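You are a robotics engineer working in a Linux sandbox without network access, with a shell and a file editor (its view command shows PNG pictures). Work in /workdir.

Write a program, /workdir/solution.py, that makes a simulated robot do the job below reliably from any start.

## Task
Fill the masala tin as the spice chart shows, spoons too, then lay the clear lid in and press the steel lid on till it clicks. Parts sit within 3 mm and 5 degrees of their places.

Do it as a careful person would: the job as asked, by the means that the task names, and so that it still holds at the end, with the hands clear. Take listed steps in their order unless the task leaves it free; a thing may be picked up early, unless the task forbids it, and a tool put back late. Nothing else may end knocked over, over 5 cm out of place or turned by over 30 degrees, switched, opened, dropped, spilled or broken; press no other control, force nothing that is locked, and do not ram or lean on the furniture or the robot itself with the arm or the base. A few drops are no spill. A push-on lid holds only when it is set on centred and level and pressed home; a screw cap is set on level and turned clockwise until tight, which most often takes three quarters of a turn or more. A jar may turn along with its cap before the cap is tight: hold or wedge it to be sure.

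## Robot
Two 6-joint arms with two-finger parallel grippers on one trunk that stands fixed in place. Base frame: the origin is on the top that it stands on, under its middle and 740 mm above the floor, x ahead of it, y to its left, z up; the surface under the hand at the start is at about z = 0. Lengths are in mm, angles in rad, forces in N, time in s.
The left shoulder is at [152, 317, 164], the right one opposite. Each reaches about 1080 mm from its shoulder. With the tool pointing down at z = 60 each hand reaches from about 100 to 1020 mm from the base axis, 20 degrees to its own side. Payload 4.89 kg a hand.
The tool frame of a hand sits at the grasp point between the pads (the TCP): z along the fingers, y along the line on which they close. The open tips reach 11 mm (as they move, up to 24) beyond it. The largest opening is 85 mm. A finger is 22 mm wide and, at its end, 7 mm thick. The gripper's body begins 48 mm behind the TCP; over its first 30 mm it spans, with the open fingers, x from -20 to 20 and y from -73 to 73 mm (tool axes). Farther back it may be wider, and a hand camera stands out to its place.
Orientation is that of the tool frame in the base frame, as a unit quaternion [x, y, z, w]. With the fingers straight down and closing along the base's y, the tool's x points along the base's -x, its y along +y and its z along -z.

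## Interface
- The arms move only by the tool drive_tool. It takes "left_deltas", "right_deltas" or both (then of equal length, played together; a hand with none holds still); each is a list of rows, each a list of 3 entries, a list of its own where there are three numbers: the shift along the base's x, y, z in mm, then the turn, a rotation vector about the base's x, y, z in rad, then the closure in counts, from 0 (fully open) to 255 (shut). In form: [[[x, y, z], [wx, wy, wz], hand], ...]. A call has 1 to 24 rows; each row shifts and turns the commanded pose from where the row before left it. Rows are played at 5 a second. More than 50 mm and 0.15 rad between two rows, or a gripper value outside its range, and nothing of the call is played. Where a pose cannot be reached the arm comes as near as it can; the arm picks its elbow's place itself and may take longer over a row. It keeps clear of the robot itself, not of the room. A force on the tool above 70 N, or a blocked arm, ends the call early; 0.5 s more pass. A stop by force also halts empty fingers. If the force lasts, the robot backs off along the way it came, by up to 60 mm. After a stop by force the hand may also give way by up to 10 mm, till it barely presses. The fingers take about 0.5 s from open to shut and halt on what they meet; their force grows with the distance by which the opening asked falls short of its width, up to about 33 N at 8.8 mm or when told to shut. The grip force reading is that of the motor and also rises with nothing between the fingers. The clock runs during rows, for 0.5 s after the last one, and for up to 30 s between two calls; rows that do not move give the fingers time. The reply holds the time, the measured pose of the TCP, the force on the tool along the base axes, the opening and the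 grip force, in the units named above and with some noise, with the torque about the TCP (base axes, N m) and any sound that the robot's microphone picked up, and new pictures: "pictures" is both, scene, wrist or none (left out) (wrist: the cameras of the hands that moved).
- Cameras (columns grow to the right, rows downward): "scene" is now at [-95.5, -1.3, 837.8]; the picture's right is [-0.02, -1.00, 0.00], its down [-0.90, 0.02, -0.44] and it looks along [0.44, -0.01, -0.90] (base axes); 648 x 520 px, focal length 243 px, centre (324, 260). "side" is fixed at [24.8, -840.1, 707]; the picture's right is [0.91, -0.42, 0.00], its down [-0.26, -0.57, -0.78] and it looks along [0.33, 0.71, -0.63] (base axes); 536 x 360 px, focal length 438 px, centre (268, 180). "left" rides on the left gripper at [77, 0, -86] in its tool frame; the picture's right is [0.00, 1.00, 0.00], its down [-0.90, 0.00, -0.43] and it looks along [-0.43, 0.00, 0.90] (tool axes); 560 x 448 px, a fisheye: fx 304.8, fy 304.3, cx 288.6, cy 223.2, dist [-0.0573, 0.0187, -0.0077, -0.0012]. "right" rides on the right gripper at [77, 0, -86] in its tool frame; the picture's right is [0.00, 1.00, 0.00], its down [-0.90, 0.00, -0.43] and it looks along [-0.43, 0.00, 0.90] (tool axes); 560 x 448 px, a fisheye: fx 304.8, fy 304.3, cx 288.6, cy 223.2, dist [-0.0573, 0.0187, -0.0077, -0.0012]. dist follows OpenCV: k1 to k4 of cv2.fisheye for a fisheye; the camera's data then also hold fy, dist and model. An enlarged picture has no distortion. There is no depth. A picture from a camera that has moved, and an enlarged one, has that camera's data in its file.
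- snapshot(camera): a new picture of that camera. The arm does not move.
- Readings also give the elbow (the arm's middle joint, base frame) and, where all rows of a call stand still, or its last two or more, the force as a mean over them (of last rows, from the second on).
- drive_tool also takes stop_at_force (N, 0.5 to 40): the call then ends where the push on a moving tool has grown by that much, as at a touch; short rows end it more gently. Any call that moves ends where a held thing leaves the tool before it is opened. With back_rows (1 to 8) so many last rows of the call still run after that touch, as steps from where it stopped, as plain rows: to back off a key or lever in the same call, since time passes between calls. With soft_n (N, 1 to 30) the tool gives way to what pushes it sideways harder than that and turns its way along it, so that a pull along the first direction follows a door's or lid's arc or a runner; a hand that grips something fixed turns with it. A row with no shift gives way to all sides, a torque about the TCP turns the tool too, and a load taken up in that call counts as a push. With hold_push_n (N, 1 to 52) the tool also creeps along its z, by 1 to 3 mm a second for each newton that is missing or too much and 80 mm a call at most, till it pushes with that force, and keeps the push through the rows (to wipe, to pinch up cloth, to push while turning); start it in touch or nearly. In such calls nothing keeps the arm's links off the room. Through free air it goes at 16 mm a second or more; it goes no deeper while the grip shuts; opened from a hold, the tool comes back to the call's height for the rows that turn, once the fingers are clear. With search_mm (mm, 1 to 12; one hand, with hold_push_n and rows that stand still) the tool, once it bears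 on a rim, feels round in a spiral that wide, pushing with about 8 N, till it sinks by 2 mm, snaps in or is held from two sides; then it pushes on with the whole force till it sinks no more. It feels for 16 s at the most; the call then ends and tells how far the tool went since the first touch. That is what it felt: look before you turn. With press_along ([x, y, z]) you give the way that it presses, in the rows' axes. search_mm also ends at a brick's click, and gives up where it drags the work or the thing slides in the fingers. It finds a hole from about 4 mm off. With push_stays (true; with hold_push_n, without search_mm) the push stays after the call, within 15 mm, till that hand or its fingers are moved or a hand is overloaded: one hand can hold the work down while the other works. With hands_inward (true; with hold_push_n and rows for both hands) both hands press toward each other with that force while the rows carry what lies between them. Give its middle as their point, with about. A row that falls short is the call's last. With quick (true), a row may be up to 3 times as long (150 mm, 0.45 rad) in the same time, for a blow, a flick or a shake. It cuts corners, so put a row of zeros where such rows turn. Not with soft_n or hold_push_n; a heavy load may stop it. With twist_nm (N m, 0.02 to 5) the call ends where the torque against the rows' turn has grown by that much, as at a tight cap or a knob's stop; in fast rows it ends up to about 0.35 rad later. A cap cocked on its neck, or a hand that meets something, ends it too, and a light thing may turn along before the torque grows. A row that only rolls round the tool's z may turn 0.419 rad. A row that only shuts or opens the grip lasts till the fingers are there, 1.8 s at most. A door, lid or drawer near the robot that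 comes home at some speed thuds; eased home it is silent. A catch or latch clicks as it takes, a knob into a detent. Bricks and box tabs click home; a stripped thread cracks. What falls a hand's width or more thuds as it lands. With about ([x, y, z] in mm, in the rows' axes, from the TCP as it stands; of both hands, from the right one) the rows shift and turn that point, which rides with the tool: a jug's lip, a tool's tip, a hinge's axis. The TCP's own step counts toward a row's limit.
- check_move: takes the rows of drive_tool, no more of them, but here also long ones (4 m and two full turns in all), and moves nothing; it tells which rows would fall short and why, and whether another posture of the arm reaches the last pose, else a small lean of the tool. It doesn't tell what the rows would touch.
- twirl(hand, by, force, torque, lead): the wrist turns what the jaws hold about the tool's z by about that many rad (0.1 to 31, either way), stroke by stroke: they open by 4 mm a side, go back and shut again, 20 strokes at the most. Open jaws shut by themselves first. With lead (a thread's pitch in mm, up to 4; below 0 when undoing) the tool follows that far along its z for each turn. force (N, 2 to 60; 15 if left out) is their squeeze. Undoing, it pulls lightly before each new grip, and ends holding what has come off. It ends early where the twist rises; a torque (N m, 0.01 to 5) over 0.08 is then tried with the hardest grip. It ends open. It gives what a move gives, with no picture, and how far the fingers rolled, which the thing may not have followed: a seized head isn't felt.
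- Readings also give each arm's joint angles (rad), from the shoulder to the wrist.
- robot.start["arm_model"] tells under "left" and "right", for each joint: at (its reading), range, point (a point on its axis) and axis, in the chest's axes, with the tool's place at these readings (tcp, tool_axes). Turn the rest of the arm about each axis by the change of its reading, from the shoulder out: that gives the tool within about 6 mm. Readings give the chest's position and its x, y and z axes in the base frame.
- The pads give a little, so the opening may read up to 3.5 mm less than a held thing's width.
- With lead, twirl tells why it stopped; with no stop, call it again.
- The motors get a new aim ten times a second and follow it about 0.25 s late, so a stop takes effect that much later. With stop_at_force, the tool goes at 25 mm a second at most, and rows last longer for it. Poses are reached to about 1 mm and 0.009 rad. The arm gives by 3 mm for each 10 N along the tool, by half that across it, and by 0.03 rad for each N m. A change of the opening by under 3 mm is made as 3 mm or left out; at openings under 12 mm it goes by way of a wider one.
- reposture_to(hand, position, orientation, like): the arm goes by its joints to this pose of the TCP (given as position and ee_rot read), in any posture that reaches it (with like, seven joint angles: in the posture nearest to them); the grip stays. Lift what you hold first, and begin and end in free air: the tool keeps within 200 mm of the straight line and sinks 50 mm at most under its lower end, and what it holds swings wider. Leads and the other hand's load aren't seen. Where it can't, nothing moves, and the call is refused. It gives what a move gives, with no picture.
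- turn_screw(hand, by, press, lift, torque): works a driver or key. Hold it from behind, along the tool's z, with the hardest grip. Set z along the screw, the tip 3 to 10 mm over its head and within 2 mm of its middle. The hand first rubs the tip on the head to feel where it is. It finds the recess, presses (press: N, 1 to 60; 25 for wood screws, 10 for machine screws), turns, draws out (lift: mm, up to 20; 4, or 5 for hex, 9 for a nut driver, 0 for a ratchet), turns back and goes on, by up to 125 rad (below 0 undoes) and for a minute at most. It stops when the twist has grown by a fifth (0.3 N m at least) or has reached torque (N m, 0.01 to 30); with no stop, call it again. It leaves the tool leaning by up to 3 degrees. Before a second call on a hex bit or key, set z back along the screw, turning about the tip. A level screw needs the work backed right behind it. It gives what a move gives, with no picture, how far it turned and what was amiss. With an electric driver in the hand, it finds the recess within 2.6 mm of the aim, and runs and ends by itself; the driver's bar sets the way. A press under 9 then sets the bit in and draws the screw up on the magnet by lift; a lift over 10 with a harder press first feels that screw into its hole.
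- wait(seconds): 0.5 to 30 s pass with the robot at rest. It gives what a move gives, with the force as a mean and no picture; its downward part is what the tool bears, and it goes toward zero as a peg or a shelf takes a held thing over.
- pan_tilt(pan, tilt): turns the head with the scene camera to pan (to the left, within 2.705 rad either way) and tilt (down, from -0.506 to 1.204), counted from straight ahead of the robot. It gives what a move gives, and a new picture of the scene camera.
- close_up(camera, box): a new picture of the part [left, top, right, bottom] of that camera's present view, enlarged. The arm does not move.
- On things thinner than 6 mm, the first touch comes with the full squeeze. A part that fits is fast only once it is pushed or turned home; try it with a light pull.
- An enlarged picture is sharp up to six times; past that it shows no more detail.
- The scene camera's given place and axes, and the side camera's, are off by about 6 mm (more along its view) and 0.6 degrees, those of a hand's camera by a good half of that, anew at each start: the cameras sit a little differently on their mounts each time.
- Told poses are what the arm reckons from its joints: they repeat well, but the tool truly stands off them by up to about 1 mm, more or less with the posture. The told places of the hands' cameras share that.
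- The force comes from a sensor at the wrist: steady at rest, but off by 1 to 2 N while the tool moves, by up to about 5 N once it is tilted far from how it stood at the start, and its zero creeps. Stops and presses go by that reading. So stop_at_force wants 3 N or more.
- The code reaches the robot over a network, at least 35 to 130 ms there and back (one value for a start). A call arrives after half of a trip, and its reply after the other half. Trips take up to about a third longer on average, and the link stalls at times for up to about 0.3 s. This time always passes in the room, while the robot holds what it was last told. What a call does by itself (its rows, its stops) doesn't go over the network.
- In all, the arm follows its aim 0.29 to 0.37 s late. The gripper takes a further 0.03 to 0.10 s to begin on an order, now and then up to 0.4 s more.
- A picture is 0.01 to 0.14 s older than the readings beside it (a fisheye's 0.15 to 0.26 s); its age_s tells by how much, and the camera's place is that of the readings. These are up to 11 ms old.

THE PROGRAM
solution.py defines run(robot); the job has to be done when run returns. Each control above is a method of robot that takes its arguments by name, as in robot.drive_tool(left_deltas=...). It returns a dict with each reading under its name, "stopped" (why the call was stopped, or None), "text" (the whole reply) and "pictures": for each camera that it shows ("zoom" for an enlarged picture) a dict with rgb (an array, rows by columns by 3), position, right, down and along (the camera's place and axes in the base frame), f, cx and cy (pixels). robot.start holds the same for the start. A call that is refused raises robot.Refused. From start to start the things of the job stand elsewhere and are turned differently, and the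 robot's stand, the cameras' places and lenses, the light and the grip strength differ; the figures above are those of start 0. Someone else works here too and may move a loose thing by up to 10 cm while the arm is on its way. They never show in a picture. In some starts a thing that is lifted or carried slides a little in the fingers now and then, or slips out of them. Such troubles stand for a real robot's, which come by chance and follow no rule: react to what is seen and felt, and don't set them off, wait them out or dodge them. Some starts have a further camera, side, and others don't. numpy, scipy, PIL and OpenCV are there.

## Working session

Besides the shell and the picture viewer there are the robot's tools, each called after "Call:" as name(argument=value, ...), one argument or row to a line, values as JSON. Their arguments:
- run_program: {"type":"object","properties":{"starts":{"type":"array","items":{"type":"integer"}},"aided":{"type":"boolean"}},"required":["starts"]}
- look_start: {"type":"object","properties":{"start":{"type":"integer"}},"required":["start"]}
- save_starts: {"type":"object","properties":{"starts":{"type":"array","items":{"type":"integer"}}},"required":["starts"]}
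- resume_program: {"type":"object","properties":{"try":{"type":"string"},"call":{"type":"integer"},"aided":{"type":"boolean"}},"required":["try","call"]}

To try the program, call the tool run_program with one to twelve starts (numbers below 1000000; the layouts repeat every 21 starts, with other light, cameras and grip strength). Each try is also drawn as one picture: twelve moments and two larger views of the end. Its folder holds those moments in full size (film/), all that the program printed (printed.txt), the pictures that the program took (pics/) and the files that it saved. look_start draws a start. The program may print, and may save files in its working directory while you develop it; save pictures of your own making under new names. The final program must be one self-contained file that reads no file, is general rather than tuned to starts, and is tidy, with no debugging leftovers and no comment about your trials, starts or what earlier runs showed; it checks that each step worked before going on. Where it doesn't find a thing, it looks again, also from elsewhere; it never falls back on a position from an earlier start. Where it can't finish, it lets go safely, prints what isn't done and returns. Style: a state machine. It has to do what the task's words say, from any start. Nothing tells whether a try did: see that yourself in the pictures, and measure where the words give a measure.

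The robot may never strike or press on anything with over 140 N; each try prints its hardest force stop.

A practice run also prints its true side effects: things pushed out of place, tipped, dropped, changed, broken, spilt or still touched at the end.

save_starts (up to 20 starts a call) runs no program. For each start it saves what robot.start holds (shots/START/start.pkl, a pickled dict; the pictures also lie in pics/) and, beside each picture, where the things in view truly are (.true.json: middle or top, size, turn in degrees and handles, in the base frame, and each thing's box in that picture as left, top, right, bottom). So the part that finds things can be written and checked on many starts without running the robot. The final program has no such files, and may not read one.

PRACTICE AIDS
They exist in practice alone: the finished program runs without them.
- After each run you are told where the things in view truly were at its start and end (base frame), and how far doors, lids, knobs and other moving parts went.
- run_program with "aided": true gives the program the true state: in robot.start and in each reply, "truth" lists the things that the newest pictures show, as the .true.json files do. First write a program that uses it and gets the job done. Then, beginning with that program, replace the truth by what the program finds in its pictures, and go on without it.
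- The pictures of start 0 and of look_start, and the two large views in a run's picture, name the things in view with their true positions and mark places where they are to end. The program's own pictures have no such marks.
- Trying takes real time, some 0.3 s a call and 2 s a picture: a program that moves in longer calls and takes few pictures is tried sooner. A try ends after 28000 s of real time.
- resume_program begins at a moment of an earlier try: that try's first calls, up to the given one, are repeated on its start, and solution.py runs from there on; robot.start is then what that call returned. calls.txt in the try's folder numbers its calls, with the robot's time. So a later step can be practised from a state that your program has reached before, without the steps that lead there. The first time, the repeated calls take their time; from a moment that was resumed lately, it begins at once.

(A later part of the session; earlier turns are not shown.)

```bash
cd /workdir && cat src/7_job.py
```

```text
# ---------------------------------------------------------------------------------- the job

LIDS = (CLEAR_LID, STEEL_LID)
SLOT_ORDER = (0, 3, 4, 2, 1, 5, 6)  # the leaflet's order; 0 is the middle, then clockwise from the far side


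class State(Enum):
    SURVEY = auto()
    READ_CHART = auto()
    SEARCH = auto()
    CALIBRATE = auto()
    CHOOSE = auto()
    APPROACH = auto()
    GRASP = auto()
    SET_ASIDE = auto()
    PUT = auto()
    INSPECT = auto()
    NUDGE_CUP = auto()
    NUDGE_SPOON = auto()
    PRESS = auto()
    RECOVER = auto()
    FINISH = auto()


@dataclass(eq=False)
class Step:
    """One part to be put in its place; slot is where that is on the chart."""
    kind: Kind
    spice: str = ""
    slot: int = 0
    thing: Thing = None
    tries: Counter = field(default_factory=Counter)
    failed: list = field(default_factory=list)

    def __str__(self):
        return f"{self.spice} {self.kind.name}".strip()


class Job:
    """The state machine. Each state is the method of its name, and returns the next state."""

    def __init__(self, robot):
        self.rig = Rig(robot)
        self.world = self.rig.world
        self.arm = self.world.arms[0]
        self.steps, self.step = [], None
        self.pattern_yaw = 0.0
        self.closed = False
        self.placing = self.pick = self.hold = None
        self.last_seen = self.tin_seen_by = None
        self.strayed = set()  # kinds of which a part has gone missing above the table
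        self.troubles = []

    def run(self):
        state = State.SURVEY
        for _ in range(600):
            if state is State.FINISH:
                break
            try:
                state = getattr(self, state.name.lower())()
            except Trouble as trouble:
                print(f"{state.name.lower()}: {trouble}")
                self.troubles.append(trouble)
                state = State.RECOVER if len(self.troubles) < 25 else State.FINISH
        self.finish()

    # What is where

    @property
    def tin(self):
        return self.world.all(TIN)[0]

    @property
    def calibrated(self):
        return all(arm.camera_error is not None for arm in self.world.arms)

    def contents(self):
        held = self.hold and self.hold.thing
        return [thing for thing in self.world.things if thing.kind is not TIN and thing is not held
                and thing.place[2] > 0 and apart(thing.place, self.tin.place) < TIN.radius]

    def missing(self):
        kinds = COUNTS if self.calibrated else [TIN]
        return [kind for kind in kinds if len(self.world.all(kind)) < COUNTS[kind]]

    def places(self, step):
        """Where a step's part belongs in the tin and, for a spoon, also the middle of its cup."""
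        place = self.tin.place + (RING_RADIUS if step.slot else 0) * heading(self.pattern_yaw - (step.slot - 1) * np.pi / 3)
        if step.kind is not SPOON:
            return [place + SEATS[TIN, step.kind] * UP]
        cups = [cup.place for cup in self.world.all(CUP) if apart(cup.place, place) < 10]
        return [middle + SPICE_TOP * UP for middle in [place + TIN_FLOOR * UP, *cups]]

    def target(self, step):
        """Where to leave a step's part; a spoon goes a hair toward its bowl, for the fingers' sake."""
        yaw = self.pattern_yaw - np.pi / 2
        return Thing(step.kind, np.mean(self.places(step), 0) - 0.6 * (step.kind is SPOON) * heading(yaw), yaw, step.spice)

    def is_placed(self, step):
        """Whether a step's part is in its place; the margins widen once it has been corrected a few times."""
        if step.thing is None or step.thing.place[2] != self.target(step).place[2]:
            return False
        patience = min(step.tries["nudge"] + max(step.tries["put"] - 1, 0), 3) / 3
        margin = {CUP: 1.6 + 1.1 * patience, SPOON: 1.9 + patience}.get(step.kind, 4.5)
        askew = step.kind is SPOON and abs(wrap(step.thing.yaw - self.target(step).yaw)) > 0.045 + 0.035 * patience
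        return not askew and all(apart(step.thing.place, place) < margin for place in self.places(step))

    def use(self, arm):
        """Makes this the working arm, with the other one out of its way."""
        if arm is not self.arm:
            self.arm.park()
            self.arm = arm

    def look_at(self, aim, distance, arms=None, turn=None):
        """Brings a hand over a point and returns its view; turn asks for a turn of the wrist."""
        yaws, pitches = np.array(list(product(around(24), np.radians([0, 20, -20, 35, -35, 50])))).T
        options = []
        for arm in arms or self.world.arms:
            poses = arm.unwound(backed_off(np.column_stack([np.tile(aim, (len(yaws), 1)), yaws, pitches]), distance))
            room, own = self.world.margins(arm, poses, WIDE_OPEN)
            own = np.minimum(own, self.world.margins(arm, poses, WIDE_OPEN, sight_line(distance))[1] + 10)
            costs = 0.2 * effort(poses, arm.pose) if turn is None else 90 * np.abs(twist(arm.hand, poses) - turn)
            costs += 400 * np.abs(pitches)
            options += [(cost + 60 * (arm is not self.arm), arm, pose)
                        for cost, pose, fits in zip(costs, poses, (room > 12) & (own > 0)) if fits]
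        for _, arm, pose in sorted(options, key=lambda option: option[0])[:4]:
            self.use(arm)
            path = arm.route(pose)
            if path:
                arm.follow(path)
                if arm.opening < WIDE_OPEN - 5:
                    arm.set_opening(WIDE_OPEN)
                return arm.look()
        return None

    def scene(self, pan=0.0, tilt=1.15):
        return self.rig.view(self.rig.call("pan_tilt", pan=pan, tilt=tilt)["pictures"]["scene"])

    def close_up(self, scene, points):
        """The scene camera's enlarged view of these points."""
        pixels = np.clip(scene.project(points), 0, scene.sight.shape[::-1])
        box = [*pixels.min(0).tolist(), *pixels.max(0).tolist()]
        return self.rig.view(self.rig.call("close_up", camera="scene", box=box)["pictures"]["zoom"])

    def note_table(self, view, kinds=COUNTS):
        for thing in take_stock(view, self.world, kinds, self.strayed):
            self.forget(thing)

    def note_tin(self, view, weight=1.0):
        """Measures the tin and what shows in it, which counts with this weight; returns what was not found."""
        tin, contents = self.tin, sorted(self.contents(), key=lambda thing: -thing.place[2])
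        lids = [thing for thing in contents if thing.kind in LIDS]
        landmark = lids[0] if lids and lids[0].kind is STEEL_LID else tin
        found = locate(view, self.world, landmark, [tin, *contents])
        if found is None:
            return [landmark]
        shift = (found.place - tin.place) * [1, 1, 0]
        for thing in (tin, *contents):
            thing.place = thing.place + shift
        landmark.place, unseen = found.place, []
        for thing in [] if self.hold else lids[:1] or contents:
            found = measure(view, thing)
            if found is None:
                unseen.append(thing)
            else:
                thing.place = thing.place + weight * (found.place - thing.place)
                thing.yaw += weight * wrap(found.yaw - thing.yaw)
        return unseen

    def forget(self, thing):
        """Strikes a part that is not where it was from the world, together with what lay in it."""
        self.last_seen = thing.place
        lost = [other for other in self.world.things if other is thing or (thing.kind, other.kind) in SEATS
                and other.place[2] > thing.place[2] and apart(other.place, thing.place) < thing.kind.radius]
        self.strayed |= {other.kind for other in lost if other.place[2] > 0}
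        self.world.things = [other for other in self.world.things if other not in lost]
        for step in self.steps:
            if step.thing in lost:
                step.thing = None

    # The states

    def survey(self):
        """Finds the table and its walls, and clears the arms away from the view."""
        self.world.table = find_table([self.scene()])
        for arm in self.world.arms:
            arm.set_opening(WIDE_OPEN)
            arm.choose_rest()
        self.world.table = find_table([self.scene(0.5), self.scene()])
        self.pattern_yaw = self.world.table.yaw
        return State.READ_CHART

    def read_chart(self):
        """Finds the two boards and turns the chart into the list of steps."""
        for pan in (self.world.table.yaw, self.world.table.yaw - 0.4, self.world.table.yaw + 0.4):
            scene = self.scene(pan, 0.9)
            self.world.boards = find_boards(scene, self.world.table)
            if not self.world.boards:
                continue
            self.world.table.reach_under(self.world.boards)
            chart = self.world.boards[0]
            reading = read_chart(self.close_up(scene, chart.corners(30)), chart)
            if reading:
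                spices, with_spoon = reading
                self.steps = ([Step(CUP, spices[slot], slot) for slot in SLOT_ORDER]
                              + [Step(SPOON, spices[slot], slot) for slot in with_spoon]
                              + [Step(CLEAR_LID), Step(STEEL_LID)])
                return State.SEARCH
        raise Trouble("the spice chart could not be read")

    def search(self):
        """Looks over the table until every part is accounted for; before the calibration, only for the tin."""
        for pan in (0, 0.4, -0.4):
            if TIN in self.missing() and not self.calibrated:
                self.note_table(self.scene(pan), [TIN])
        cells = grid([-120, -760], [680, 800], 20)
        wanted = np.minimum(self.world.table.inset(cells), from_feet(cells)) > 20
        focus, spread = (np.array([280, 0]), 500) if self.last_seen is None else (self.last_seen, 120)
        for distance in (200, 140, 260):
            unseen = wanted.copy()
            for _ in range(14):
                if not self.missing():
                    return State.CHOOSE if self.calibrated else State.CALIBRATE
                unseen &= self.world.room(cells + 2 * UP) > 10
                if not unseen.any():
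                    break
                need = ndimage.gaussian_filter(unseen * np.exp(-apart(cells, focus) / spread), 3) * unseen
                aim = cells[np.unravel_index(np.argmax(need), need.shape)]
                unseen[apart(cells, aim) < 50] = False
                view = self.look_at(aim, distance)
                if view is not None:
                    self.note_table(view, COUNTS if self.calibrated else [TIN])
                    seen = view.sample(cells)[1] & view.sample(cells + 40 * UP)[1] & (view.grain(cells) < 1.1)
                    unseen[ndimage.binary_erosion(seen, border_value=1)] = False
        print("Not found:", ", ".join(kind.name for kind in self.missing()))
        return State.FINISH

    def calibrate(self):
        """Learns how a hand's camera sits on its mount, from views of the tin's rim from all sides."""
        arm = min(self.world.arms, key=lambda arm: (arm.camera_error is not None, arm is not self.arm))
        sightings = []
        for turn, distance in ((2.2, 150), (1.1, 60), (0, 170), (-1.1, 60), (-2.2, 110)):
            view = self.look_at(self.tin.place + TIN.height * UP, distance, [arm], turn)
            found = view and measure(view, self.tin, 35, least_score=0.45)
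            if found:
                self.tin.place = found.place * [1, 1, 0]
                sightings.append((view, arm.axes, found))
        error, disagreement = fit_camera(sightings) if len(sightings) > 2 else (None, np.inf)
        if disagreement > 0.6 + 0.1 * len(self.troubles):
            self.forget(self.tin)
            raise Trouble("the tin did not stay in its place for the calibration")
        arm.camera_error = error
        views = [view.corrected(axes, error) for view, axes, _ in sightings]
        self.world.boards = [fit_board(views, board) for board in self.world.boards]
        self.note_tin(views[-1])
        for view in views:
            self.note_table(view)
        return State.CHOOSE if self.calibrated else State.CALIBRATE

    def choose(self):
        """Takes the first step that is not done."""
        if self.missing():
            return State.SEARCH
        self.strayed.clear()
        name_cups(self.world)
        self.bind_parts()
        covered = max([0] + [index for index, step in enumerate(self.steps)
                             if step.kind in LIDS and step.thing in self.contents()])
        open_steps = [step for step in self.steps[covered:] if not self.is_placed(step)]
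        if not open_steps:
            return State.PRESS
        self.step = step = open_steps[0]
        if step.tries["put"] > 7 or step.tries["nudge"] > 7 or step.tries["approach"] > 24:
            return State.FINISH
        if step.kind not in LIDS and length(step.thing.place - self.target(step).place) < 15:
            return State.NUDGE_CUP if step.kind is CUP else State.NUDGE_SPOON
        return State.APPROACH

    def bind_parts(self):
        for step in self.steps:
            if step.kind is CUP:
                step.thing = next(cup for cup in self.world.all(CUP) if cup.spice == step.spice)
            elif step.thing is None:
                spare = [thing for thing in self.world.all(step.kind) if all(thing is not each.thing for each in self.steps)]
                step.thing = min(spare, key=lambda thing: apart(thing.place, self.target(step).place))

    def approach(self):
        """Brings the open hand just over the part, and checks that the part is where it was."""
        step, thing = self.step, self.step.thing
        step.tries["approach"] += 1
        self.placing = Placing(self.world, thing, self.target(step))
        direct = list(self.placing.picks(thing))
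        easy = [pick for pick in direct if pick.roomy and not pick.count_like(step.failed)]
        self.pick, path = (self.reachable(easy) or self.reachable(direct + list(shifting_picks(self.world, thing)))
                           or (None, None))
        if self.pick is None:
            raise Trouble(f"the {thing} is out of reach")
        if self.pick.direct and (self.tin_seen_by is None or thing.kind in LIDS and self.tin_seen_by is not self.arm):
            return State.INSPECT
        arm, grip = self.arm, self.pick.grip
        arm.set_opening(self.pick.opening)
        arm.follow(path)
        for _ in range(3):
            before, view = replace(thing), arm.look()
            found = thing if hidden(view, thing) else locate(view, self.world, thing)
            if found is None:
                step.failed.append(self.pick)
            if thing in self.contents() and (found is None or apart(found.place, thing.place) > 6):
                return State.INSPECT
            if found is None:
                self.forget(thing)
                return State.SEARCH
            thing.place, thing.yaw = found.place, found.yaw
            self.note_table(view)
            if self.missing():
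                return State.SEARCH
            turn = wrap(thing.yaw - before.yaw) if grip is BY_HANDLE else 0.0
            if apart(thing.place, before.place) > 12 or abs(turn) > 0.3:
                return State.CHOOSE
            self.pick.pose = grip.poses(arm, thing, self.pick.pose[4], self.pick.pose[3:4] + turn)[0]
            if apart(thing.place, before.place) < 3 and abs(turn) < 0.1:
                name_cups(self.world)
                return State.GRASP if thing.kind is not CUP or thing.spice == self.step.spice else State.CHOOSE
            arm.move(grip.hover(self.pick.pose))
        return State.CHOOSE

    def reachable(self, picks):
        """The best pick that its arm has a way to, with that way."""
        for pick in varied([replace(pick, score=pick.score - 20 * pick.count_like(self.step.failed)) for pick in picks], 6):
            self.use(pick.arm)
            path = pick.arm.route(pick.grip.hover(pick.pose), then=[pick.pose, shifted(pick.pose, 14 * UP)],
                                  opening=pick.opening)
            if path:
                return pick, path
        return None

    def grasp(self):
        """Lowers the fingers round the part, shuts them if it is between them, and lifts it a little."""
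        arm, pick, thing = self.arm, self.pick, self.pick.thing
        hover = pick.grip.hover(pick.pose)
        if arm.move(hover, pick.pose, step=5, stop_at_force=6) and effort(arm.pose, pick.pose) > 3:
            self.step.failed.append(pick)
            arm.move(hover)
            raise Trouble(f"the fingers met something on the way to the {thing}")
        view = arm.look()
        found = thing if hidden(view, thing) else measure(view, thing)
        if found is None or apart(found.place, thing.place) > 3:
            self.step.failed.append(pick)
            arm.move(hover)
            return State.APPROACH
        pick.pose = shifted(pick.pose, found.place - thing.place)
        thing.place = found.place
        arm.trim(pick.pose)
        LOG['F']=arm.reading('force')
        arm.set_opening(pick.grip.shut)
        if not pick.grip.holds(arm):
            self.step.failed.append(pick)
            arm.set_opening(pick.opening)
            arm.move(hover)
            raise Trouble(f"the fingers did not close on the {thing}")
        self.hold = Hold(arm, thing, pick.grip)
        arm.move(shifted(arm.pose, 14 * UP), step=7)
        return State.PUT if pick.direct else State.SET_ASIDE

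    def check_hold(self, view):
        """Measures how the part lies in the hand; tells whether that is still much as it was taken."""
        hold, pose = self.hold, self.arm.pose
        if not hold.grip.holds(self.arm):
            raise Trouble(f"the {hold.thing} has slipped out")
        found = measure_held(view, hold.carried(pose))
        return hold.note(found) < 4 if found else self.step.tries["put"] > 3

    def carry(self, goal, then):
        """Takes the held part to a pose, if it can without passing over other parts."""
        hold = self.hold
        loose = [thing for thing in self.world.loose() if thing not in (hold.thing, self.tin)]

        def beside(things, poses):
            places = poses[:, :3] + turned(hold.offset, poses[:, 3])
            gaps = [apart(places, thing.place) - thing.kind.radius - hold.thing.kind.radius for thing in things]
            return np.min(gaps, 0, initial=np.inf) + 14

        for things in ([] if hold.thing.kind in LIDS else [loose + self.contents()]) + [loose, []]:
            path = self.arm.route(goal, hold.load(), [hold.thing], then, partial(beside, things))
            if path:
                self.arm.follow(path, step=22)
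                return True
        return False

    def lower(self, pose, beyond=4):
        """Lowers the held part until it bears on something; returns how far short of the pose that was."""
        self.arm.lift(pose[2] - beyond - self.arm.position[2], 4, stop_at_force=4)
        return self.arm.position[2] - pose[2]

    def let_go(self, opening):
        thing, found = self.hold.thing, self.hold.carried(self.arm.pose)
        self.arm.set_opening(opening)
        thing.place, thing.yaw = np.r_[found.place[:2], self.world.support(thing.kind, found.place)], found.yaw
        self.hold = None

    def set_aside(self):
        """Puts the held part on a free spot, to be taken again with a better grip."""
        hold = self.hold
        for _, pose in zip(range(5), spots_aside(self.world, hold, self.placing)):
            if self.carry(shifted(pose, 14 * UP), [pose, hold.grip.hover(pose)]):
                self.lower(pose, beyond=14)
                self.let_go(hold.grip.opening)
                self.arm.move(hold.grip.hover(self.arm.pose))
                return State.APPROACH
        raise Trouble(f"there is no free spot for the {hold.thing}")

    def put_poses(self, yaws=None):
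        """The poses that leave the held part in its place, best first."""
        hold, target = self.hold, self.target(self.step)
        if hold.thing.kind is SPOON:
            yaws = np.array([target.yaw - hold.turn])
        poses = hold.poses(target.place, around(240) if yaws is None else yaws)
        scores = rate_puts(self.world, self.arm, poses, hold.thing, hold.grip, target, -2.5)
        scores -= 0.4 * np.abs(poses[:, 3] - self.arm.pose[3])
        return [poses[index] for index in np.argsort(-scores) if np.isfinite(scores[index])]

    def tin_has_stayed(self, above):
        """Looks past a held lid that is about to hide the tin."""
        for side in (1, -1):
            if self.carry(shifted(above, 60 * side * heading(above[3] + np.pi / 2)), [above]):
                found = measure(self.arm.look().without([self.hold.carried(self.arm.pose)]), self.tin)
                return found is not None and apart(found.place, self.tin.place) < 4
        return True

    def put(self):
        """Carries the part over its place, lines it up by sight, and sets it down."""
        arm, step = self.arm, self.step
        step.tries["put"] += 1
        poses = self.check_hold(arm.look()) and self.put_poses()
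        if not poses:
            return State.SET_ASIDE
        if step.kind in LIDS and not self.tin_has_stayed(over_tin(poses[0], self.target(step))):
            self.tin_seen_by = None
            return State.SET_ASIDE
        for pose in poses[:60:15]:
            if self.carry(over_tin(pose, self.target(step)), [pose]):
                break
        else:
            return State.SET_ASIDE
        for _ in range(4):
            view = arm.look()
            if step.kind not in LIDS and self.tin in self.note_tin(view):
                self.tin_seen_by = None
                return State.SET_ASIDE
            poses = self.check_hold(view) and self.put_poses(pose[3] + np.radians(np.arange(-8, 9)))
            if not poses:
                return State.SET_ASIDE
            pose, above = poses[0], over_tin(poses[0], self.target(step))
            lined_up = apart(above, arm.pose) < 5
            arm.move(above)
            if lined_up:
                self.rig.heard_click = False
                if self.lower(pose) < (7.5 if step.kind is STEEL_LID else 2.5):
                    arm.trim(pose)
                    self.let_go(self.hold.grip.width + RELEASE)
                    arm.lift(20, 8)
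                    return State.INSPECT
                arm.move(above, step=15)
        self.tin_seen_by = None
        return State.SET_ASIDE

    def inspect(self):
        """Measures everything in the tin from above, and from a second side before it finds fault."""
        arm = self.arm
        if arm.pose[2] < TIN.height + 50:
            arm.lift(TIN.height + 55 - arm.pose[2], 25)
        other_side, looks = np.copysign(1.2, -twist(arm.hand, arm.pose)[0]), 1
        for turn in (None, other_side, -other_side):
            view = self.look_at(self.tin.place + TIN.height * UP, 75, [arm], turn)
            unseen = self.note_tin(view, 1 / looks) if view is not None else [self.tin]
            if not unseen:
                self.tin_seen_by = arm
                if looks > 1 or all(self.is_placed(step) for step in self.steps if step.thing in self.contents()):
                    return State.CHOOSE
                looks += 1
        for thing in unseen if looks == 1 else []:
            self.forget(thing)
        return State.CHOOSE

    def reach_over(self, start, end, opening):
        """Brings a hand over the start of a short level stroke; returns the stroke's poses for that hand."""
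        for arm, turn in product(sorted(self.world.arms, key=lambda arm: arm is not self.arm), (0, np.pi)):
            first = arm.unwound(np.array([start + [0, 0, 0, turn, 0]]))[0]
            above, last = shifted(first, 45 * UP), first + end - start
            if self.world.margins(arm, np.array([above, first, last]), opening)[1].min() >= 0:
                self.use(arm)
                path = arm.route(above, then=[first, last])
                if path:
                    arm.follow(path)
                    arm.set_opening(opening)
                    return first, last
        raise Trouble(f"the {self.step} is out of reach")

    def nudge_cup(self):
        """Slides a cup in the tin to its place by spreading the fingertips inside it."""
        cup, target = self.step.thing, self.target(self.step)
        self.step.tries["nudge"] += 1
        spread = 2 * (np.sqrt(CUP.rings[0][0] ** 2 - FINGER_HALF_WIDTH ** 2) - 7) + 0.8
        height, yaw = (CUP.height - 4 + tip_reach(spread)) * UP, bearing(target.place - cup.place) + np.pi / 2
        start, end = self.reach_over(*(np.r_[thing.place + height, yaw, 0] for thing in (cup, target)), 20)
        if measure(self.arm.look(), cup) and not self.arm.move(start, step=5, stop_at_force=5):
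            self.arm.move(end, step=3)
            self.arm.trim(end)
            self.arm.set_opening(spread)
            self.arm.set_opening(24)
        return State.INSPECT

    def nudge_spoon(self):
        """Slides and turns a spoon in its cup with the shut fingertips resting on it."""
        spoon, target = self.step.thing, self.target(self.step)
        self.step.tries["nudge"] += 1
        start = np.r_[spoon.place + (SPOON.height + tip_reach(0)) * UP, spoon.yaw, 0]
        stroke = np.r_[(target.place - spoon.place)[:2], 0, wrap(target.yaw - spoon.yaw), 0]
        start, _ = self.reach_over(start, start + stroke, 0)
        arm = self.arm
        if arm.move(shifted(start, 5 * UP), shifted(start, -4 * UP), step=3, stop_at_force=3) and arm.pose[2] < start[2] + 3:
            arm.lift(-1.5, 2)
            arm.glide(stroke)
        return State.INSPECT

    def press(self):
        """Presses on the steel lid's knob with the shut fingers until the lid clicks home."""
        self.step = step = self.steps[-1]
        step.tries["press"] += 1
        if step.tries["press"] > 4:
            return State.FINISH
        arm = self.arm
        knob = arm.unwound(np.array([[*(step.thing.place + (STEEL_LID.height + tip_reach(0)) * UP), arm.pose[3], 0]]))[0]
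        above = shifted(knob, 25 * UP)
        arm.set_opening(0)
        arm.travel(above)
        arm.move(shifted(knob, -8 * UP), step=3, stop_at_force=4)
        arm.drive(arm.still(20), hold_push_n=50)
        self.closed = self.rig.heard_click
        arm.take_aim(arm.pose)
        arm.move(above)
        return State.FINISH if self.closed else State.INSPECT

    def recover(self):
        """Gets the hand into a known state after something went wrong."""
        arm, hold = self.arm, self.hold
        if not self.steps:
            return State.SURVEY if len(self.troubles) < 3 else State.FINISH
        if hold and hold.grip.holds(arm):
            return State.SET_ASIDE
        if hold:
            hold.thing.place = hold.carried(arm.pose).place
            self.forget(hold.thing)
            self.hold = None
        if arm.pose[2] < 110:
            arm.move(backed_off(arm.pose, (110 - arm.pose[2]) / np.cos(arm.pose[4])), step=15)
        thing = self.step and self.step.thing
        if not self.calibrated or TIN in self.missing():
            return State.SEARCH
        if thing in self.world.loose():
            self.forget(thing)
            return State.SEARCH
        return State.INSPECT

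    def finish(self):
        """Leaves the hands empty and clear, and tells what is not done."""
        try:
            if self.hold:
                self.lower(shifted(self.arm.pose, -self.hold.carried(self.arm.pose).place[2] * UP))
                self.let_go(self.hold.grip.width + 2 * RELEASE)
                self.arm.move(backed_off(self.arm.pose, 50), step=15)
            self.arm.park()
        except Trouble as trouble:
            print(f"The hand could not be cleared: {trouble}")
        if self.closed:
            print("The tin is filled and closed.")
        elif self.steps and not self.missing():
            left = [f"place the {step}" for step in self.steps if not self.is_placed(step)]
            print("Not done:", ", ".join(left + ["press the steel lid on"]))
        else:
            print("Not done: the tin is not filled and closed.")


def run(robot):
    Job(robot).run()
```

```bash
cd /workdir && cat src/3_view.py src/4a_vision.py src/4b_chart.py
```

```text
# ---------------------------------------------------------------------------------- pictures

class View:
    """A picture with its camera, and how far each pixel sees before the robot itself is in the way.

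    slack is how far the camera's height may be off.
    """

    def __init__(self, picture, capsules, slack=0.0):
        self.picture, self.capsules, self.slack = picture, capsules, slack
        self.position = np.array(picture["position"], float)
        self.axes = np.column_stack([picture[name] for name in ("right", "down", "along")])
        self.log = np.log(picture["rgb"].astype(np.float32) + 8)
        self.sight = np.full(self.log.shape[:2], 1e5, np.float32)
        spheres = [(centre, 1.05 * radius + 1.5) for start, end, radius in capsules
                   for centre in np.linspace(start, end, int(2 * length(end - start) / radius) + 2)]
        for centre, radius in sorted(spheres, key=lambda sphere: -length(sphere[0] - self.position)):
            self._hide_sphere(centre, radius)
        if "dist" in picture:
            rows, columns = np.indices(self.sight.shape)
            self.sight[np.hypot(columns - picture["cx"], rows - picture["cy"]) > 0.93 * picture["f"]] = 0

    def _hide_sphere(self, centre, radius):
        distance = length(centre - self.position)
        if distance > radius + 5:
            ring = heading(around(16))[:, :2] @ np.linalg.svd((centre - self.position)[None])[2][1:]
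            self._hide(centre + radius / np.sqrt(1 - (radius / distance) ** 2) * ring, distance)

    def _hide(self, outline, beyond=0.0):
        pixels = self.project(outline)
        pixels = pixels[np.abs(pixels).max(1) < 9000]
        if len(pixels) > 2:
            cv2.fillConvexPoly(self.sight, cv2.convexHull(pixels.astype(np.int32)), beyond)

    def corrected(self, axes, error):
        """The same picture with its camera shifted and turned by an error that is given in these axes."""
        turn = Rotation.from_rotvec(axes @ error[3:])
        directions = dict(zip(("right", "down", "along"), turn.apply(self.axes.T)))
        return View({**self.picture, **directions, "position": self.position + axes @ error[:3]}, self.capsules)

    def without(self, things):
        """The same view with what these things hide masked out."""
        view = copy(self)
        view.sight = self.sight.copy()
        for thing in things:
            view._hide(thing.outline())
        return view

    def project(self, points):
        """Columns and rows of points; those that the lens cannot see land far outside."""
        lens, local = self.picture, (points - self.position) @ self.axes
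        off_axis = np.hypot(local[..., 0], local[..., 1]) + 1e-9
        angle = np.arctan2(off_axis, local[..., 2])
        if "dist" in lens:
            spread = angle * np.polyval([*lens["dist"][::-1], 1], angle ** 2)
        else:
            spread = np.tan(angle)
        pixels = local[..., :2] * (spread / off_axis)[..., None] * [lens["f"], lens.get("fy", lens["f"])]
        return np.where(angle[..., None] < 1.3, pixels + [lens["cx"] - 0.5, lens["cy"] - 0.5], -1e4)

    def sample(self, points):
        """Log colours at a grid of points, and which of the points are in plain view."""
        pixels = self.project(points).astype(np.float32)
        colours = cv2.remap(self.log, pixels, None, cv2.INTER_LINEAR, borderMode=cv2.BORDER_REPLICATE)
        return colours, cv2.remap(self.sight, pixels, None, cv2.INTER_NEAREST) > length(points - self.position)

    def sees(self, points):
        return self.sample(points[None])[1][0]

    def grain(self, point):
        """The size of a pixel at this point."""
        return length(point - self.position) / self.picture["f"]

    def colour(self, points):
        """The middling colour of those points that are in view, against the table's."""
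        colours, seen = self.sample(points[None])
        return np.median(colours[seen], 0) - self.table_colour if seen.mean() > 0.25 else np.full(3, np.nan)

    @cached_property
    def table_colour(self):
        """The commonest colour of the surface before the robot."""
        colours, seen = self.sample(grid([0, -650], [550, 650], 10))
        colours = colours[seen]
        if len(colours) < 20:
            raise Trouble("the table is out of sight")
        colour = np.median(colours, 0)
        for width in (0.15, 0.08):
            offsets = length(tint(colours - colour))
            colour = np.median(colours[offsets <= max(width, np.percentile(offsets, 20))], 0)
        return colour


def grid(low, high, pitch, height=0.0):
    """Points over a level rectangle; x runs along the first index."""
    x, y = (np.arange(low[axis], high[axis], pitch) for axis in (0, 1))
    return np.stack(np.broadcast_arrays(x[:, None], y[None], height), -1).astype(float)


def tint(colours):
    """Log colours without their brightness."""
    return colours - colours.mean(-1, keepdims=True)


def best_run(sums):
    """The start and the end of the stretch with the greatest total."""
    totals = np.r_[0, np.cumsum(sums)]
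    end = np.argmax(totals - np.minimum.accumulate(totals))
    return np.argmin(totals[:end + 1]), end


def find_table(views):
    """The rectangle that holds the most of the table's colour and the least of other colours."""
    pitch, half = 8, 1400
    points = grid([-half, -half], [half + 1, half + 1], pitch)
    evidence, counts = np.zeros((2, *points.shape[:2]), np.float32)
    for view in views:
        colours, seen = view.sample(points)
        offset = cv2.GaussianBlur(colours, None, 0.7) - view.table_colour
        seen &= offset.min(-1) < 0.4
        evidence += seen * np.clip(2 - length(tint(offset)) / 0.02, -1, 1)
        counts += seen
    evidence = evidence / np.maximum(counts, 1) - 0.01
    fits = []
    for yaw in np.arange(-45, 45, 0.5):
        aligned = cv2.warpAffine(evidence, cv2.getRotationMatrix2D((half / pitch,) * 2, -yaw, 1), evidence.shape)
        across = (half - 400) // pitch, (half + 400) // pitch
        for _ in range(2):
            along = best_run(aligned[:, slice(*across)].sum(1))
            across = best_run(aligned[slice(*along)].sum(0))
        low, high = (np.array([along, across]).T - 0.5) * pitch - half
        fits.append((aligned[slice(*along), slice(*across)].sum(), Table(np.radians(yaw), low, high)))
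    table = max(fits, key=lambda fit: fit[0])[1]
    if (table.high - table.low).min() < 400:
        raise Trouble("the table is out of sight")
    return table


# ---------------------------------------------------------------------------------- finding and measuring parts

EDGE_STEP = 0.05  # the change of log colour over a pixel that makes half an edge
CUP_INNER_EDGE = (1.6, 1.5)  # how far inside and under the outer one it runs
SEARCH_GRAIN = 1.3  # the largest size of a pixel at which small parts are looked for


def edge_field(view, points):
    """Over a grid: how clear an edge there is, with twice the angle of its normal as a phase; and what is seen."""
    colours, seen = view.sample(points)
    colours = cv2.GaussianBlur(colours, None, 0.6)
    slopes = sum(unit * np.gradient(colours, axis=axis) for axis, unit in enumerate((1, 1j)))
    slopes *= np.clip(view.grain(points) / length(points[1, 0] - points[0, 0]), 1, 2.5)[..., None]
    edges = (slopes ** 2).mean(-1) / ((np.abs(slopes) ** 2).mean(-1) + EDGE_STEP ** 2)
    return ndimage.gaussian_filter((edges * seen).astype(np.complex64), 0.8), seen


def match(view, thing, reach, pitch):
    """Slides a part's contour about its place; returns the places, how well it fits at each, and at which yaw."""
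    half, span = int(thing.kind.radius / pitch) + 2, int(reach / pitch)
    points = thing.place + pitch * grid([-half - span] * 2, [half + span + 1] * 2, 1) + thing.kind.rim[1] * UP
    edges, seen = edge_field(view, points)
    scores, yaws = [], thing.yaw + around(36 if thing.kind is SPOON else 1)
    for yaw in yaws:
        contour, normals = replace(thing, place=np.zeros(3), yaw=yaw).contour()
        cells = tuple(np.round(half - contour[:, :2] / pitch).astype(int).T)
        kernel = np.zeros((2 * half + 1,) * 2, np.complex64)
        np.add.at(kernel, cells, np.exp(-2j * bearing(normals)) / len(contour))
        visible = fftconvolve(seen.astype(np.float32), np.abs(kernel), "valid")
        scores.append(fftconvolve(edges, kernel, "valid").real / np.maximum(visible, 0.4))
    places = points[half:-half, half:-half] - thing.kind.rim[1] * UP
    return places, np.max(scores, 0), yaws[np.argmax(scores, 0)]


def edge_clearness(colours, spacing):
    """From 0 to 1, how clear an edge there is along rows of colours that have so many samples to a pixel."""
    slopes = length(ndimage.gaussian_filter1d(colours, spacing / 2, axis=1, order=1)) * spacing / np.sqrt(3)
    return ndimage.gaussian_filter1d(slopes / (slopes + EDGE_STEP), spacing / 3, axis=1)


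def trace(view, thing):
    """Where the edge lies along each normal of a part's contour: points, normals, offsets, and clearness.

    Both edges of a cup's thin rim count together; of the edges of other rims, the outer one is taken.
    """
    points, normals = thing.contour()
    edges, outward = (((0, 0), CUP_INNER_EDGE), 0) if thing.kind is CUP else (((0, 0),), 0.35)
    grain = float(np.median(view.grain(points)))
    reach, step = max(2.0, 2.5 * grain), grain / 3
    offsets = np.arange(-reach - 3 * grain, reach + 3 * grain, step)
    along, clearness = np.cross(UP, normals)[:, None] * max(grain, 0.6), 0
    for inward, lower in edges:
        rays = points[:, None] + normals[:, None] * (offsets[:, None] - inward) - lower * UP
        colours = np.mean([view.sample(rays + side * along)[0] for side in (-1, 0, 1)], 0)
        clearness += edge_clearness(colours, grain / step) / len(edges)
    crests = (clearness == ndimage.maximum_filter1d(clearness, 3, axis=1)) & (np.abs(offsets) < reach)
    peaks = np.argmax((crests * clearness * (1 + outward * offsets / reach))[:, 1:-1], 1) + 1
    rows, seen = np.arange(len(peaks)), view.sample(rays)[1].all(1)
    before, at, after = (clearness[rows, peaks + shift] for shift in (-1, 0, 1))
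    found = offsets[peaks] + step * np.clip((after - before) / (4 * at - 2 * before - 2 * after + 1e-9), -0.5, 0.5)
    weights = np.clip(4 * at - 1.2, 0, 1) * crests[rows, peaks]
    return points[seen], normals[seen], found[seen], weights[seen]


def refine(view, thing):
    """Fits a part to the edges near its contour; returns it and the share of its contour that they bear out."""
    thing, share, loose = replace(thing), 0.0, view.slack > 0
    for _ in range(3):
        points, normals, offsets, weights = trace(view, thing)
        seen = len(points) / len(thing.contour()[0])
        if seen < 0.1:
            return thing, 0.0
        sight = points - view.position
        rise, turn = -(normals * sight).sum(1) / sight[:, 2], np.cross(points - thing.place, normals)[:, 2] / 20
        effects = np.column_stack([normals[:, :2], rise * loose, turn, np.full(len(points), not loose)])
        stiffness = np.diag([0.05, 0.05, 0.05, 0.05, 0.04 * len(points) / seen])
        tolerance, change = max(0.6, 0.9 * float(np.median(view.grain(points)))), np.zeros(5)
        for widen in (3, 2, 1.5, 1.5):
            trust = weights / (1 + ((offsets - effects @ change) / (widen * tolerance)) ** 2) ** 2
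            change = np.linalg.solve(effects.T * trust @ effects + stiffness, effects.T * trust @ offsets)
        thing.place, thing.yaw = thing.place + change[:3], thing.yaw + change[3] / 20
        share = (weights * (np.abs(offsets - effects @ change) < 1.5 * tolerance)).mean() * min(1, seen / 0.25)
    return thing, share


def measure(view, thing, reach=7, least_score=0.3, least_share=0.45):
    """The part as this view shows it, if it is within reach of where it should be."""
    fits = []
    for height in np.linspace(-view.slack, view.slack, 2 * int(view.slack / 2) + 1):
        raised = replace(thing, place=thing.place + height * UP)
        places, scores, yaws = match(view, raised, reach, 1.0)
        best = np.unravel_index(np.argmax(scores - 0.03 * length(places - thing.place) / reach), scores.shape)
        fits.append((scores[best], replace(thing, place=places[best], yaw=yaws[best])))
    score, found = max(fits, key=lambda fit: fit[0])
    found, share = refine(view, found)
    found.share, found.score = share, score
    return found if score > least_score and share > least_share else None


def measure_held(view, thing):
    """The same for a part in the fingers; of a spoon, only the two ends show between the pads."""
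    if thing.kind is not SPOON:
        return measure(view, thing, 13)
    step, ahead = 0.2, heading(thing.yaw)
    along, slides = np.arange(-36, 36, step), np.arange(-12, 12, step)
    line = thing.place + SPOON.height * UP + along[:, None] * ahead
    colours = view.sample(line + np.linspace(-2, 2, 7)[:, None, None] * np.cross(UP, ahead))[0].mean(0)
    clearness = edge_clearness(colours[None], view.grain(thing.place) / step)[0]
    scores = sum(np.interp(slides + end, along, clearness) for end in (-SPOON.radius, SPOON.radius)) / 2
    best = np.argmax(scores - 0.015 * np.abs(slides))
    DBG.append((slides[best], scores[best]))
    return replace(thing, place=thing.place + slides[best] * ahead) if scores[best] > 0.35 else None


def is_bare(colour):
    """Whether a colour, taken against the table's, is that of the table in light or shade."""
    return length(tint(colour)) < 0.06 and colour.mean() < 0.3


def spice_colour(view, cup):
    return view.colour(cup.circle(11, (SPICE_TOP + CUP.height) / 2))


def looks_right(view, thing):
    """Whether the colours within a part's contour are those of its kind."""
    kind, loose = thing.kind, thing.place[2] == 0
    if kind is CUP:
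        return not is_bare(spice_colour(view, thing))
    if kind is SPOON:
        ahead = heading(thing.yaw)
        body = [view.colour(thing.circle(5, 8) - BOWL_OFFSET * ahead), view.colour(thing.circle(2, 10) + 11 * ahead)]
        steel = all(length(tint(colour)) < 0.35 and not is_bare(colour) for colour in body)
        return steel and (is_bare(view.colour(thing.circle(25, 0))) or not loose)
    disc = view.colour(thing.circle(55, kind.rim[1]))
    if kind is CLEAR_LID:
        return not loose or length(tint(disc)) < 0.1 and not is_bare(view.colour(thing.circle(6, kind.height)))
    knob = view.colour(thing.circle(6, kind.rim[1] + STEEL_LID.height - STEEL_LID.rim[1]))
    darker = (disc - knob).mean()
    return not is_bare(disc) and (darker > 0.5 if kind is STEEL_LID else darker < 0.5)


def well_seen(view, thing):
    near = view.grain(thing.place) < (SEARCH_GRAIN if thing.kind is not TIN else 5)
    return near and view.sees(thing.contour()[0]).mean() > (0.85 if thing.kind is SPOON else 0.55)


def hidden(view, thing):
    return view.sees(thing.contour()[0]).mean() < 0.3


def spot(view, world, kind, centre, reach, inside=False):
    """Yields parts of a kind near a centre that the world does not hold yet; inside: also those in other parts."""
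    score, share = {CUP: (0.52, 0.45), SPOON: (0.5, 0.8)}.get(kind, (0.42, 0.45))
    areas = [(view.without(world.loose() + world.boards), centre, reach, score)]
    areas += [(view, host.place + SEATS[host.kind, kind] * UP, play(host.kind, kind), score if kind is CUP else 0.62)
              for host in world.things
              if inside and (host.kind, kind) in SEATS and apart(host.place, centre) < reach + host.kind.radius]
    for shown, middle, reach, score in areas:
        places, scores, yaws = match(shown, Thing(kind, middle), reach, np.clip(kind.radius / 15, 1.4, 3))
        peaks = (scores == ndimage.maximum_filter(scores, 9)) & (scores > 0.35) & (world.table.inset(places) > -20)
        for index in np.argsort(-scores[peaks])[:20]:
            thing = Thing(kind, places[peaks][index], yaws[peaks][index])
            known = any(apart(other.place, thing.place) < 1.8 * kind.rim[0] for other in world.all(kind))
            if known or world.support(kind, thing.place) > middle[2] or not well_seen(shown, thing):
                continue
            found = measure(shown, thing, 4, score, share)
            if found and world.could_hold(found):
                found.place[2] = middle[2]
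                DBG.append((found, scores[peaks][index], looks_right(shown, found)))
                if looks_right(shown, found):
                    yield found


def locate(view, world, thing, carried=()):
    """The part where it should be, or else nearby, where it may have been moved with what it carries."""
    with world.changed([thing, *carried]):
        nearby = spot(view, world, thing.kind, thing.place, 140) if carried or thing.place[2] == 0 else iter(())
        return measure(view, thing) or next(nearby, None)


def take_stock(view, world, kinds, strayed=()):
    """Measures the loose parts of these kinds again and adds missing ones; returns those gone from their place.

    The strayed kinds are also looked for inside other parts.
    """
    gone = []
    for kind in kinds:
        count = COUNTS[kind]
        for thing in world.all(kind):
            shown = view.without([other for other in world.loose() + world.boards if other is not thing])
            if thing.place[2] == 0 and kind is not TIN and well_seen(shown, thing):
                found = measure(shown, thing)
                if found:
                    thing.place, thing.yaw = found.place, found.yaw
                    thing.colours += [spice_colour(shown, thing)] if kind is CUP else []
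                elif not looks_right(shown, thing):
                    gone.append(thing)
        if len(world.all(kind)) < count:
            reach = 420 if kind is not TIN else 700
            for found in spot(view, world, kind, view.position * [1, 1, 0], reach, kind in strayed):
                found.colours = [spice_colour(view, found)] if kind is CUP else []
                world.things.append(found)
                if len(world.all(kind)) == count:
                    break
    return gone


def name_cups(world):
    cups = world.all(CUP)
    weights = [min(len(cup.colours), 4) for cup in cups]
    for cup, spice in zip(cups, name_spices([np.nanmedian(cup.colours, 0) for cup in cups], weights)):
        cup.spice = spice


def fit_camera(sightings):
    """How a hand's camera is shifted and turned on its mount, and how far the views then still disagree.

    A sighting is a view, the tool's axes at the time, and the tin as that view shows it.
    """
    rays = []
    for view, axes, tin in sightings:
        points, normals, offsets, weights = trace(view, tin)
        rays.append((view.position, axes, (points + normals * offsets[:, None] - view.position) @ axes, weights))

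    def misfits(unknowns):
        shift, turn, middle = np.split(unknowns, [3, 6])
        rows = []
        for position, axes, sight, weights in rays:
            camera, sight = position + axes @ shift, Rotation.from_rotvec(turn).apply(sight) @ axes.T
            points = camera + sight * (TIN.rim[1] - camera[2]) / sight[:, 2:]
            rows.append((apart(points, middle) - TIN.rim[0]) * weights)
        return rows

    fit = least_squares(lambda unknowns: np.concatenate([*misfits(unknowns), unknowns[:3] / 4, unknowns[3:6] / 0.005]),
                        np.r_[np.zeros(6), sightings[0][2].place[:2]], loss="soft_l1", f_scale=0.5, x_scale="jac")
    return fit.x[:6], max(np.median(np.abs(row)) for row in misfits(fit.x))


# ---------------------------------------------------------------------------------- reading the chart

CHART_WIDTH, LEAFLET_WIDTH = 300.0, 420.0
CHART_MIDDLE, CHART_RING, CHART_DISC = 139.5, 84.0, 38.0
SPICE_COLOURS = {
    "salt": (180, 182, 182), "chilli": (141, 43, 34), "coriander": (154, 136, 91), "mustard": (38, 33, 34),
    "turmeric": (167, 130, 24), "cumin": (92, 66, 44), "cardamom": (96, 122, 59)}


def name_spices(colours, weights=1):
    """The spice for each of seven log colours, judged against each other."""
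    known, colours = np.log(np.array(list(SPICE_COLOURS.values())) + 8), np.array(colours)
    offsets = (colours - colours.mean(0))[:, None] - (known - known.mean(0))
    costs = length(tint(offsets)) ** 2 + 0.5 * offsets.mean(-1) ** 2
    return [list(SPICE_COLOURS)[index] for index in linear_sum_assignment((costs.T * weights).T)[1]]


def sheet_fit(view, width, feet, yaw, inset):
    """For each foot, how much whiter all four edges of a sheet that stands there are inside than outside."""
    sheet = Board(width, np.zeros(3), yaw)
    whiteness, seen = [], True
    for margin in (-inset, inset):
        corners = sheet.corners(margin)
        border = np.linspace(corners, np.roll(corners, 1, 0), 10)[1:-1].reshape(-1, 3)
        colours, plain = view.sample(feet[:, None] + border)
        whiteness.append(colours.min(-1))
        seen &= plain
    edges = (np.tanh((whiteness[0] - whiteness[1]) / 0.4) * seen).reshape(len(feet), -1, 4).mean(1)
    return (edges.mean(1) + edges.min(1)) / 2


def fit_board(views, board, rise=0):
    """The board lined up closely with its sheet's edges; rise makes up for a camera that is not calibrated."""
    for step in (7, 5, 3, 2, 1):
        feet = board.foot + step * np.array(list(product(range(-2, 3), range(-2, 3), range(-rise, rise + 1))))
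        yaws = board.yaw + step * np.linspace(-0.007, 0.007, 5)
        scores = np.array([sum(sheet_fit(view, board.width, feet, yaw, step + 1) for view in views) for yaw in yaws])
        turn, index = np.unravel_index(np.argmax(scores), scores.shape)
        board = Board(board.width, feet[index], yaws[turn])
    return board


def find_boards(view, table):
    """The spice chart and the leaflet, or nothing if either is not in view."""
    feet, boards = turned(grid([250, -700], [750, 700], 9).reshape(-1, 3).T[..., None], table.yaw), []
    for width in (LEAFLET_WIDTH, CHART_WIDTH):
        yaws = table.yaw + np.radians(np.arange(-16, 17, 4))
        scores = np.array([sheet_fit(view, width, feet, yaw, 10) for yaw in yaws])
        turn, index = np.unravel_index(np.argmax(scores), scores.shape)
        if scores[turn, index] < 0.3:
            return []
        boards.append(fit_board([view], Board(width, feet[index], yaws[turn])))
        boards[-1].score = scores[turn, index]
        feet = feet[apart(feet, boards[0].foot) > CHART_WIDTH]
    return boards[::-1]


def read_chart(view, chart):
    """The spice in each slot and the slots with a spoon; slot 0 is the middle, then clockwise from the top."""
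    chart, colours, icons = fit_board([view], chart, rise=2), [], []
    disc = grid([-1, -1], [1, 1], 0.05).reshape(-1, 3)
    disc = disc[length(disc) < 0.8]
    icon = (np.abs(disc[:, 0]) < 0.5) & (np.abs(disc[:, 1] + 0.55) < 0.15)
    for middle in [np.zeros(3), *(CHART_RING * heading(np.pi / 2 - around(6)))]:
        right, up, _ = (middle + CHART_DISC * disc).T
        samples, seen = view.sample(chart.point(right, CHART_MIDDLE + up)[None])
        if not seen.all():
            return None
        colours.append(np.median(samples[0], 0))
        icons.append((length(samples[0, icon] - colours[-1]) > 0.4).mean())
    with_spoon = np.flatnonzero(np.array(icons) > 0.2).tolist()
    DBG.append((colours, icons, chart))
    return (name_spices(colours), with_spoon) if len(with_spoon) == COUNTS[SPOON] else None
DBG=[]
```

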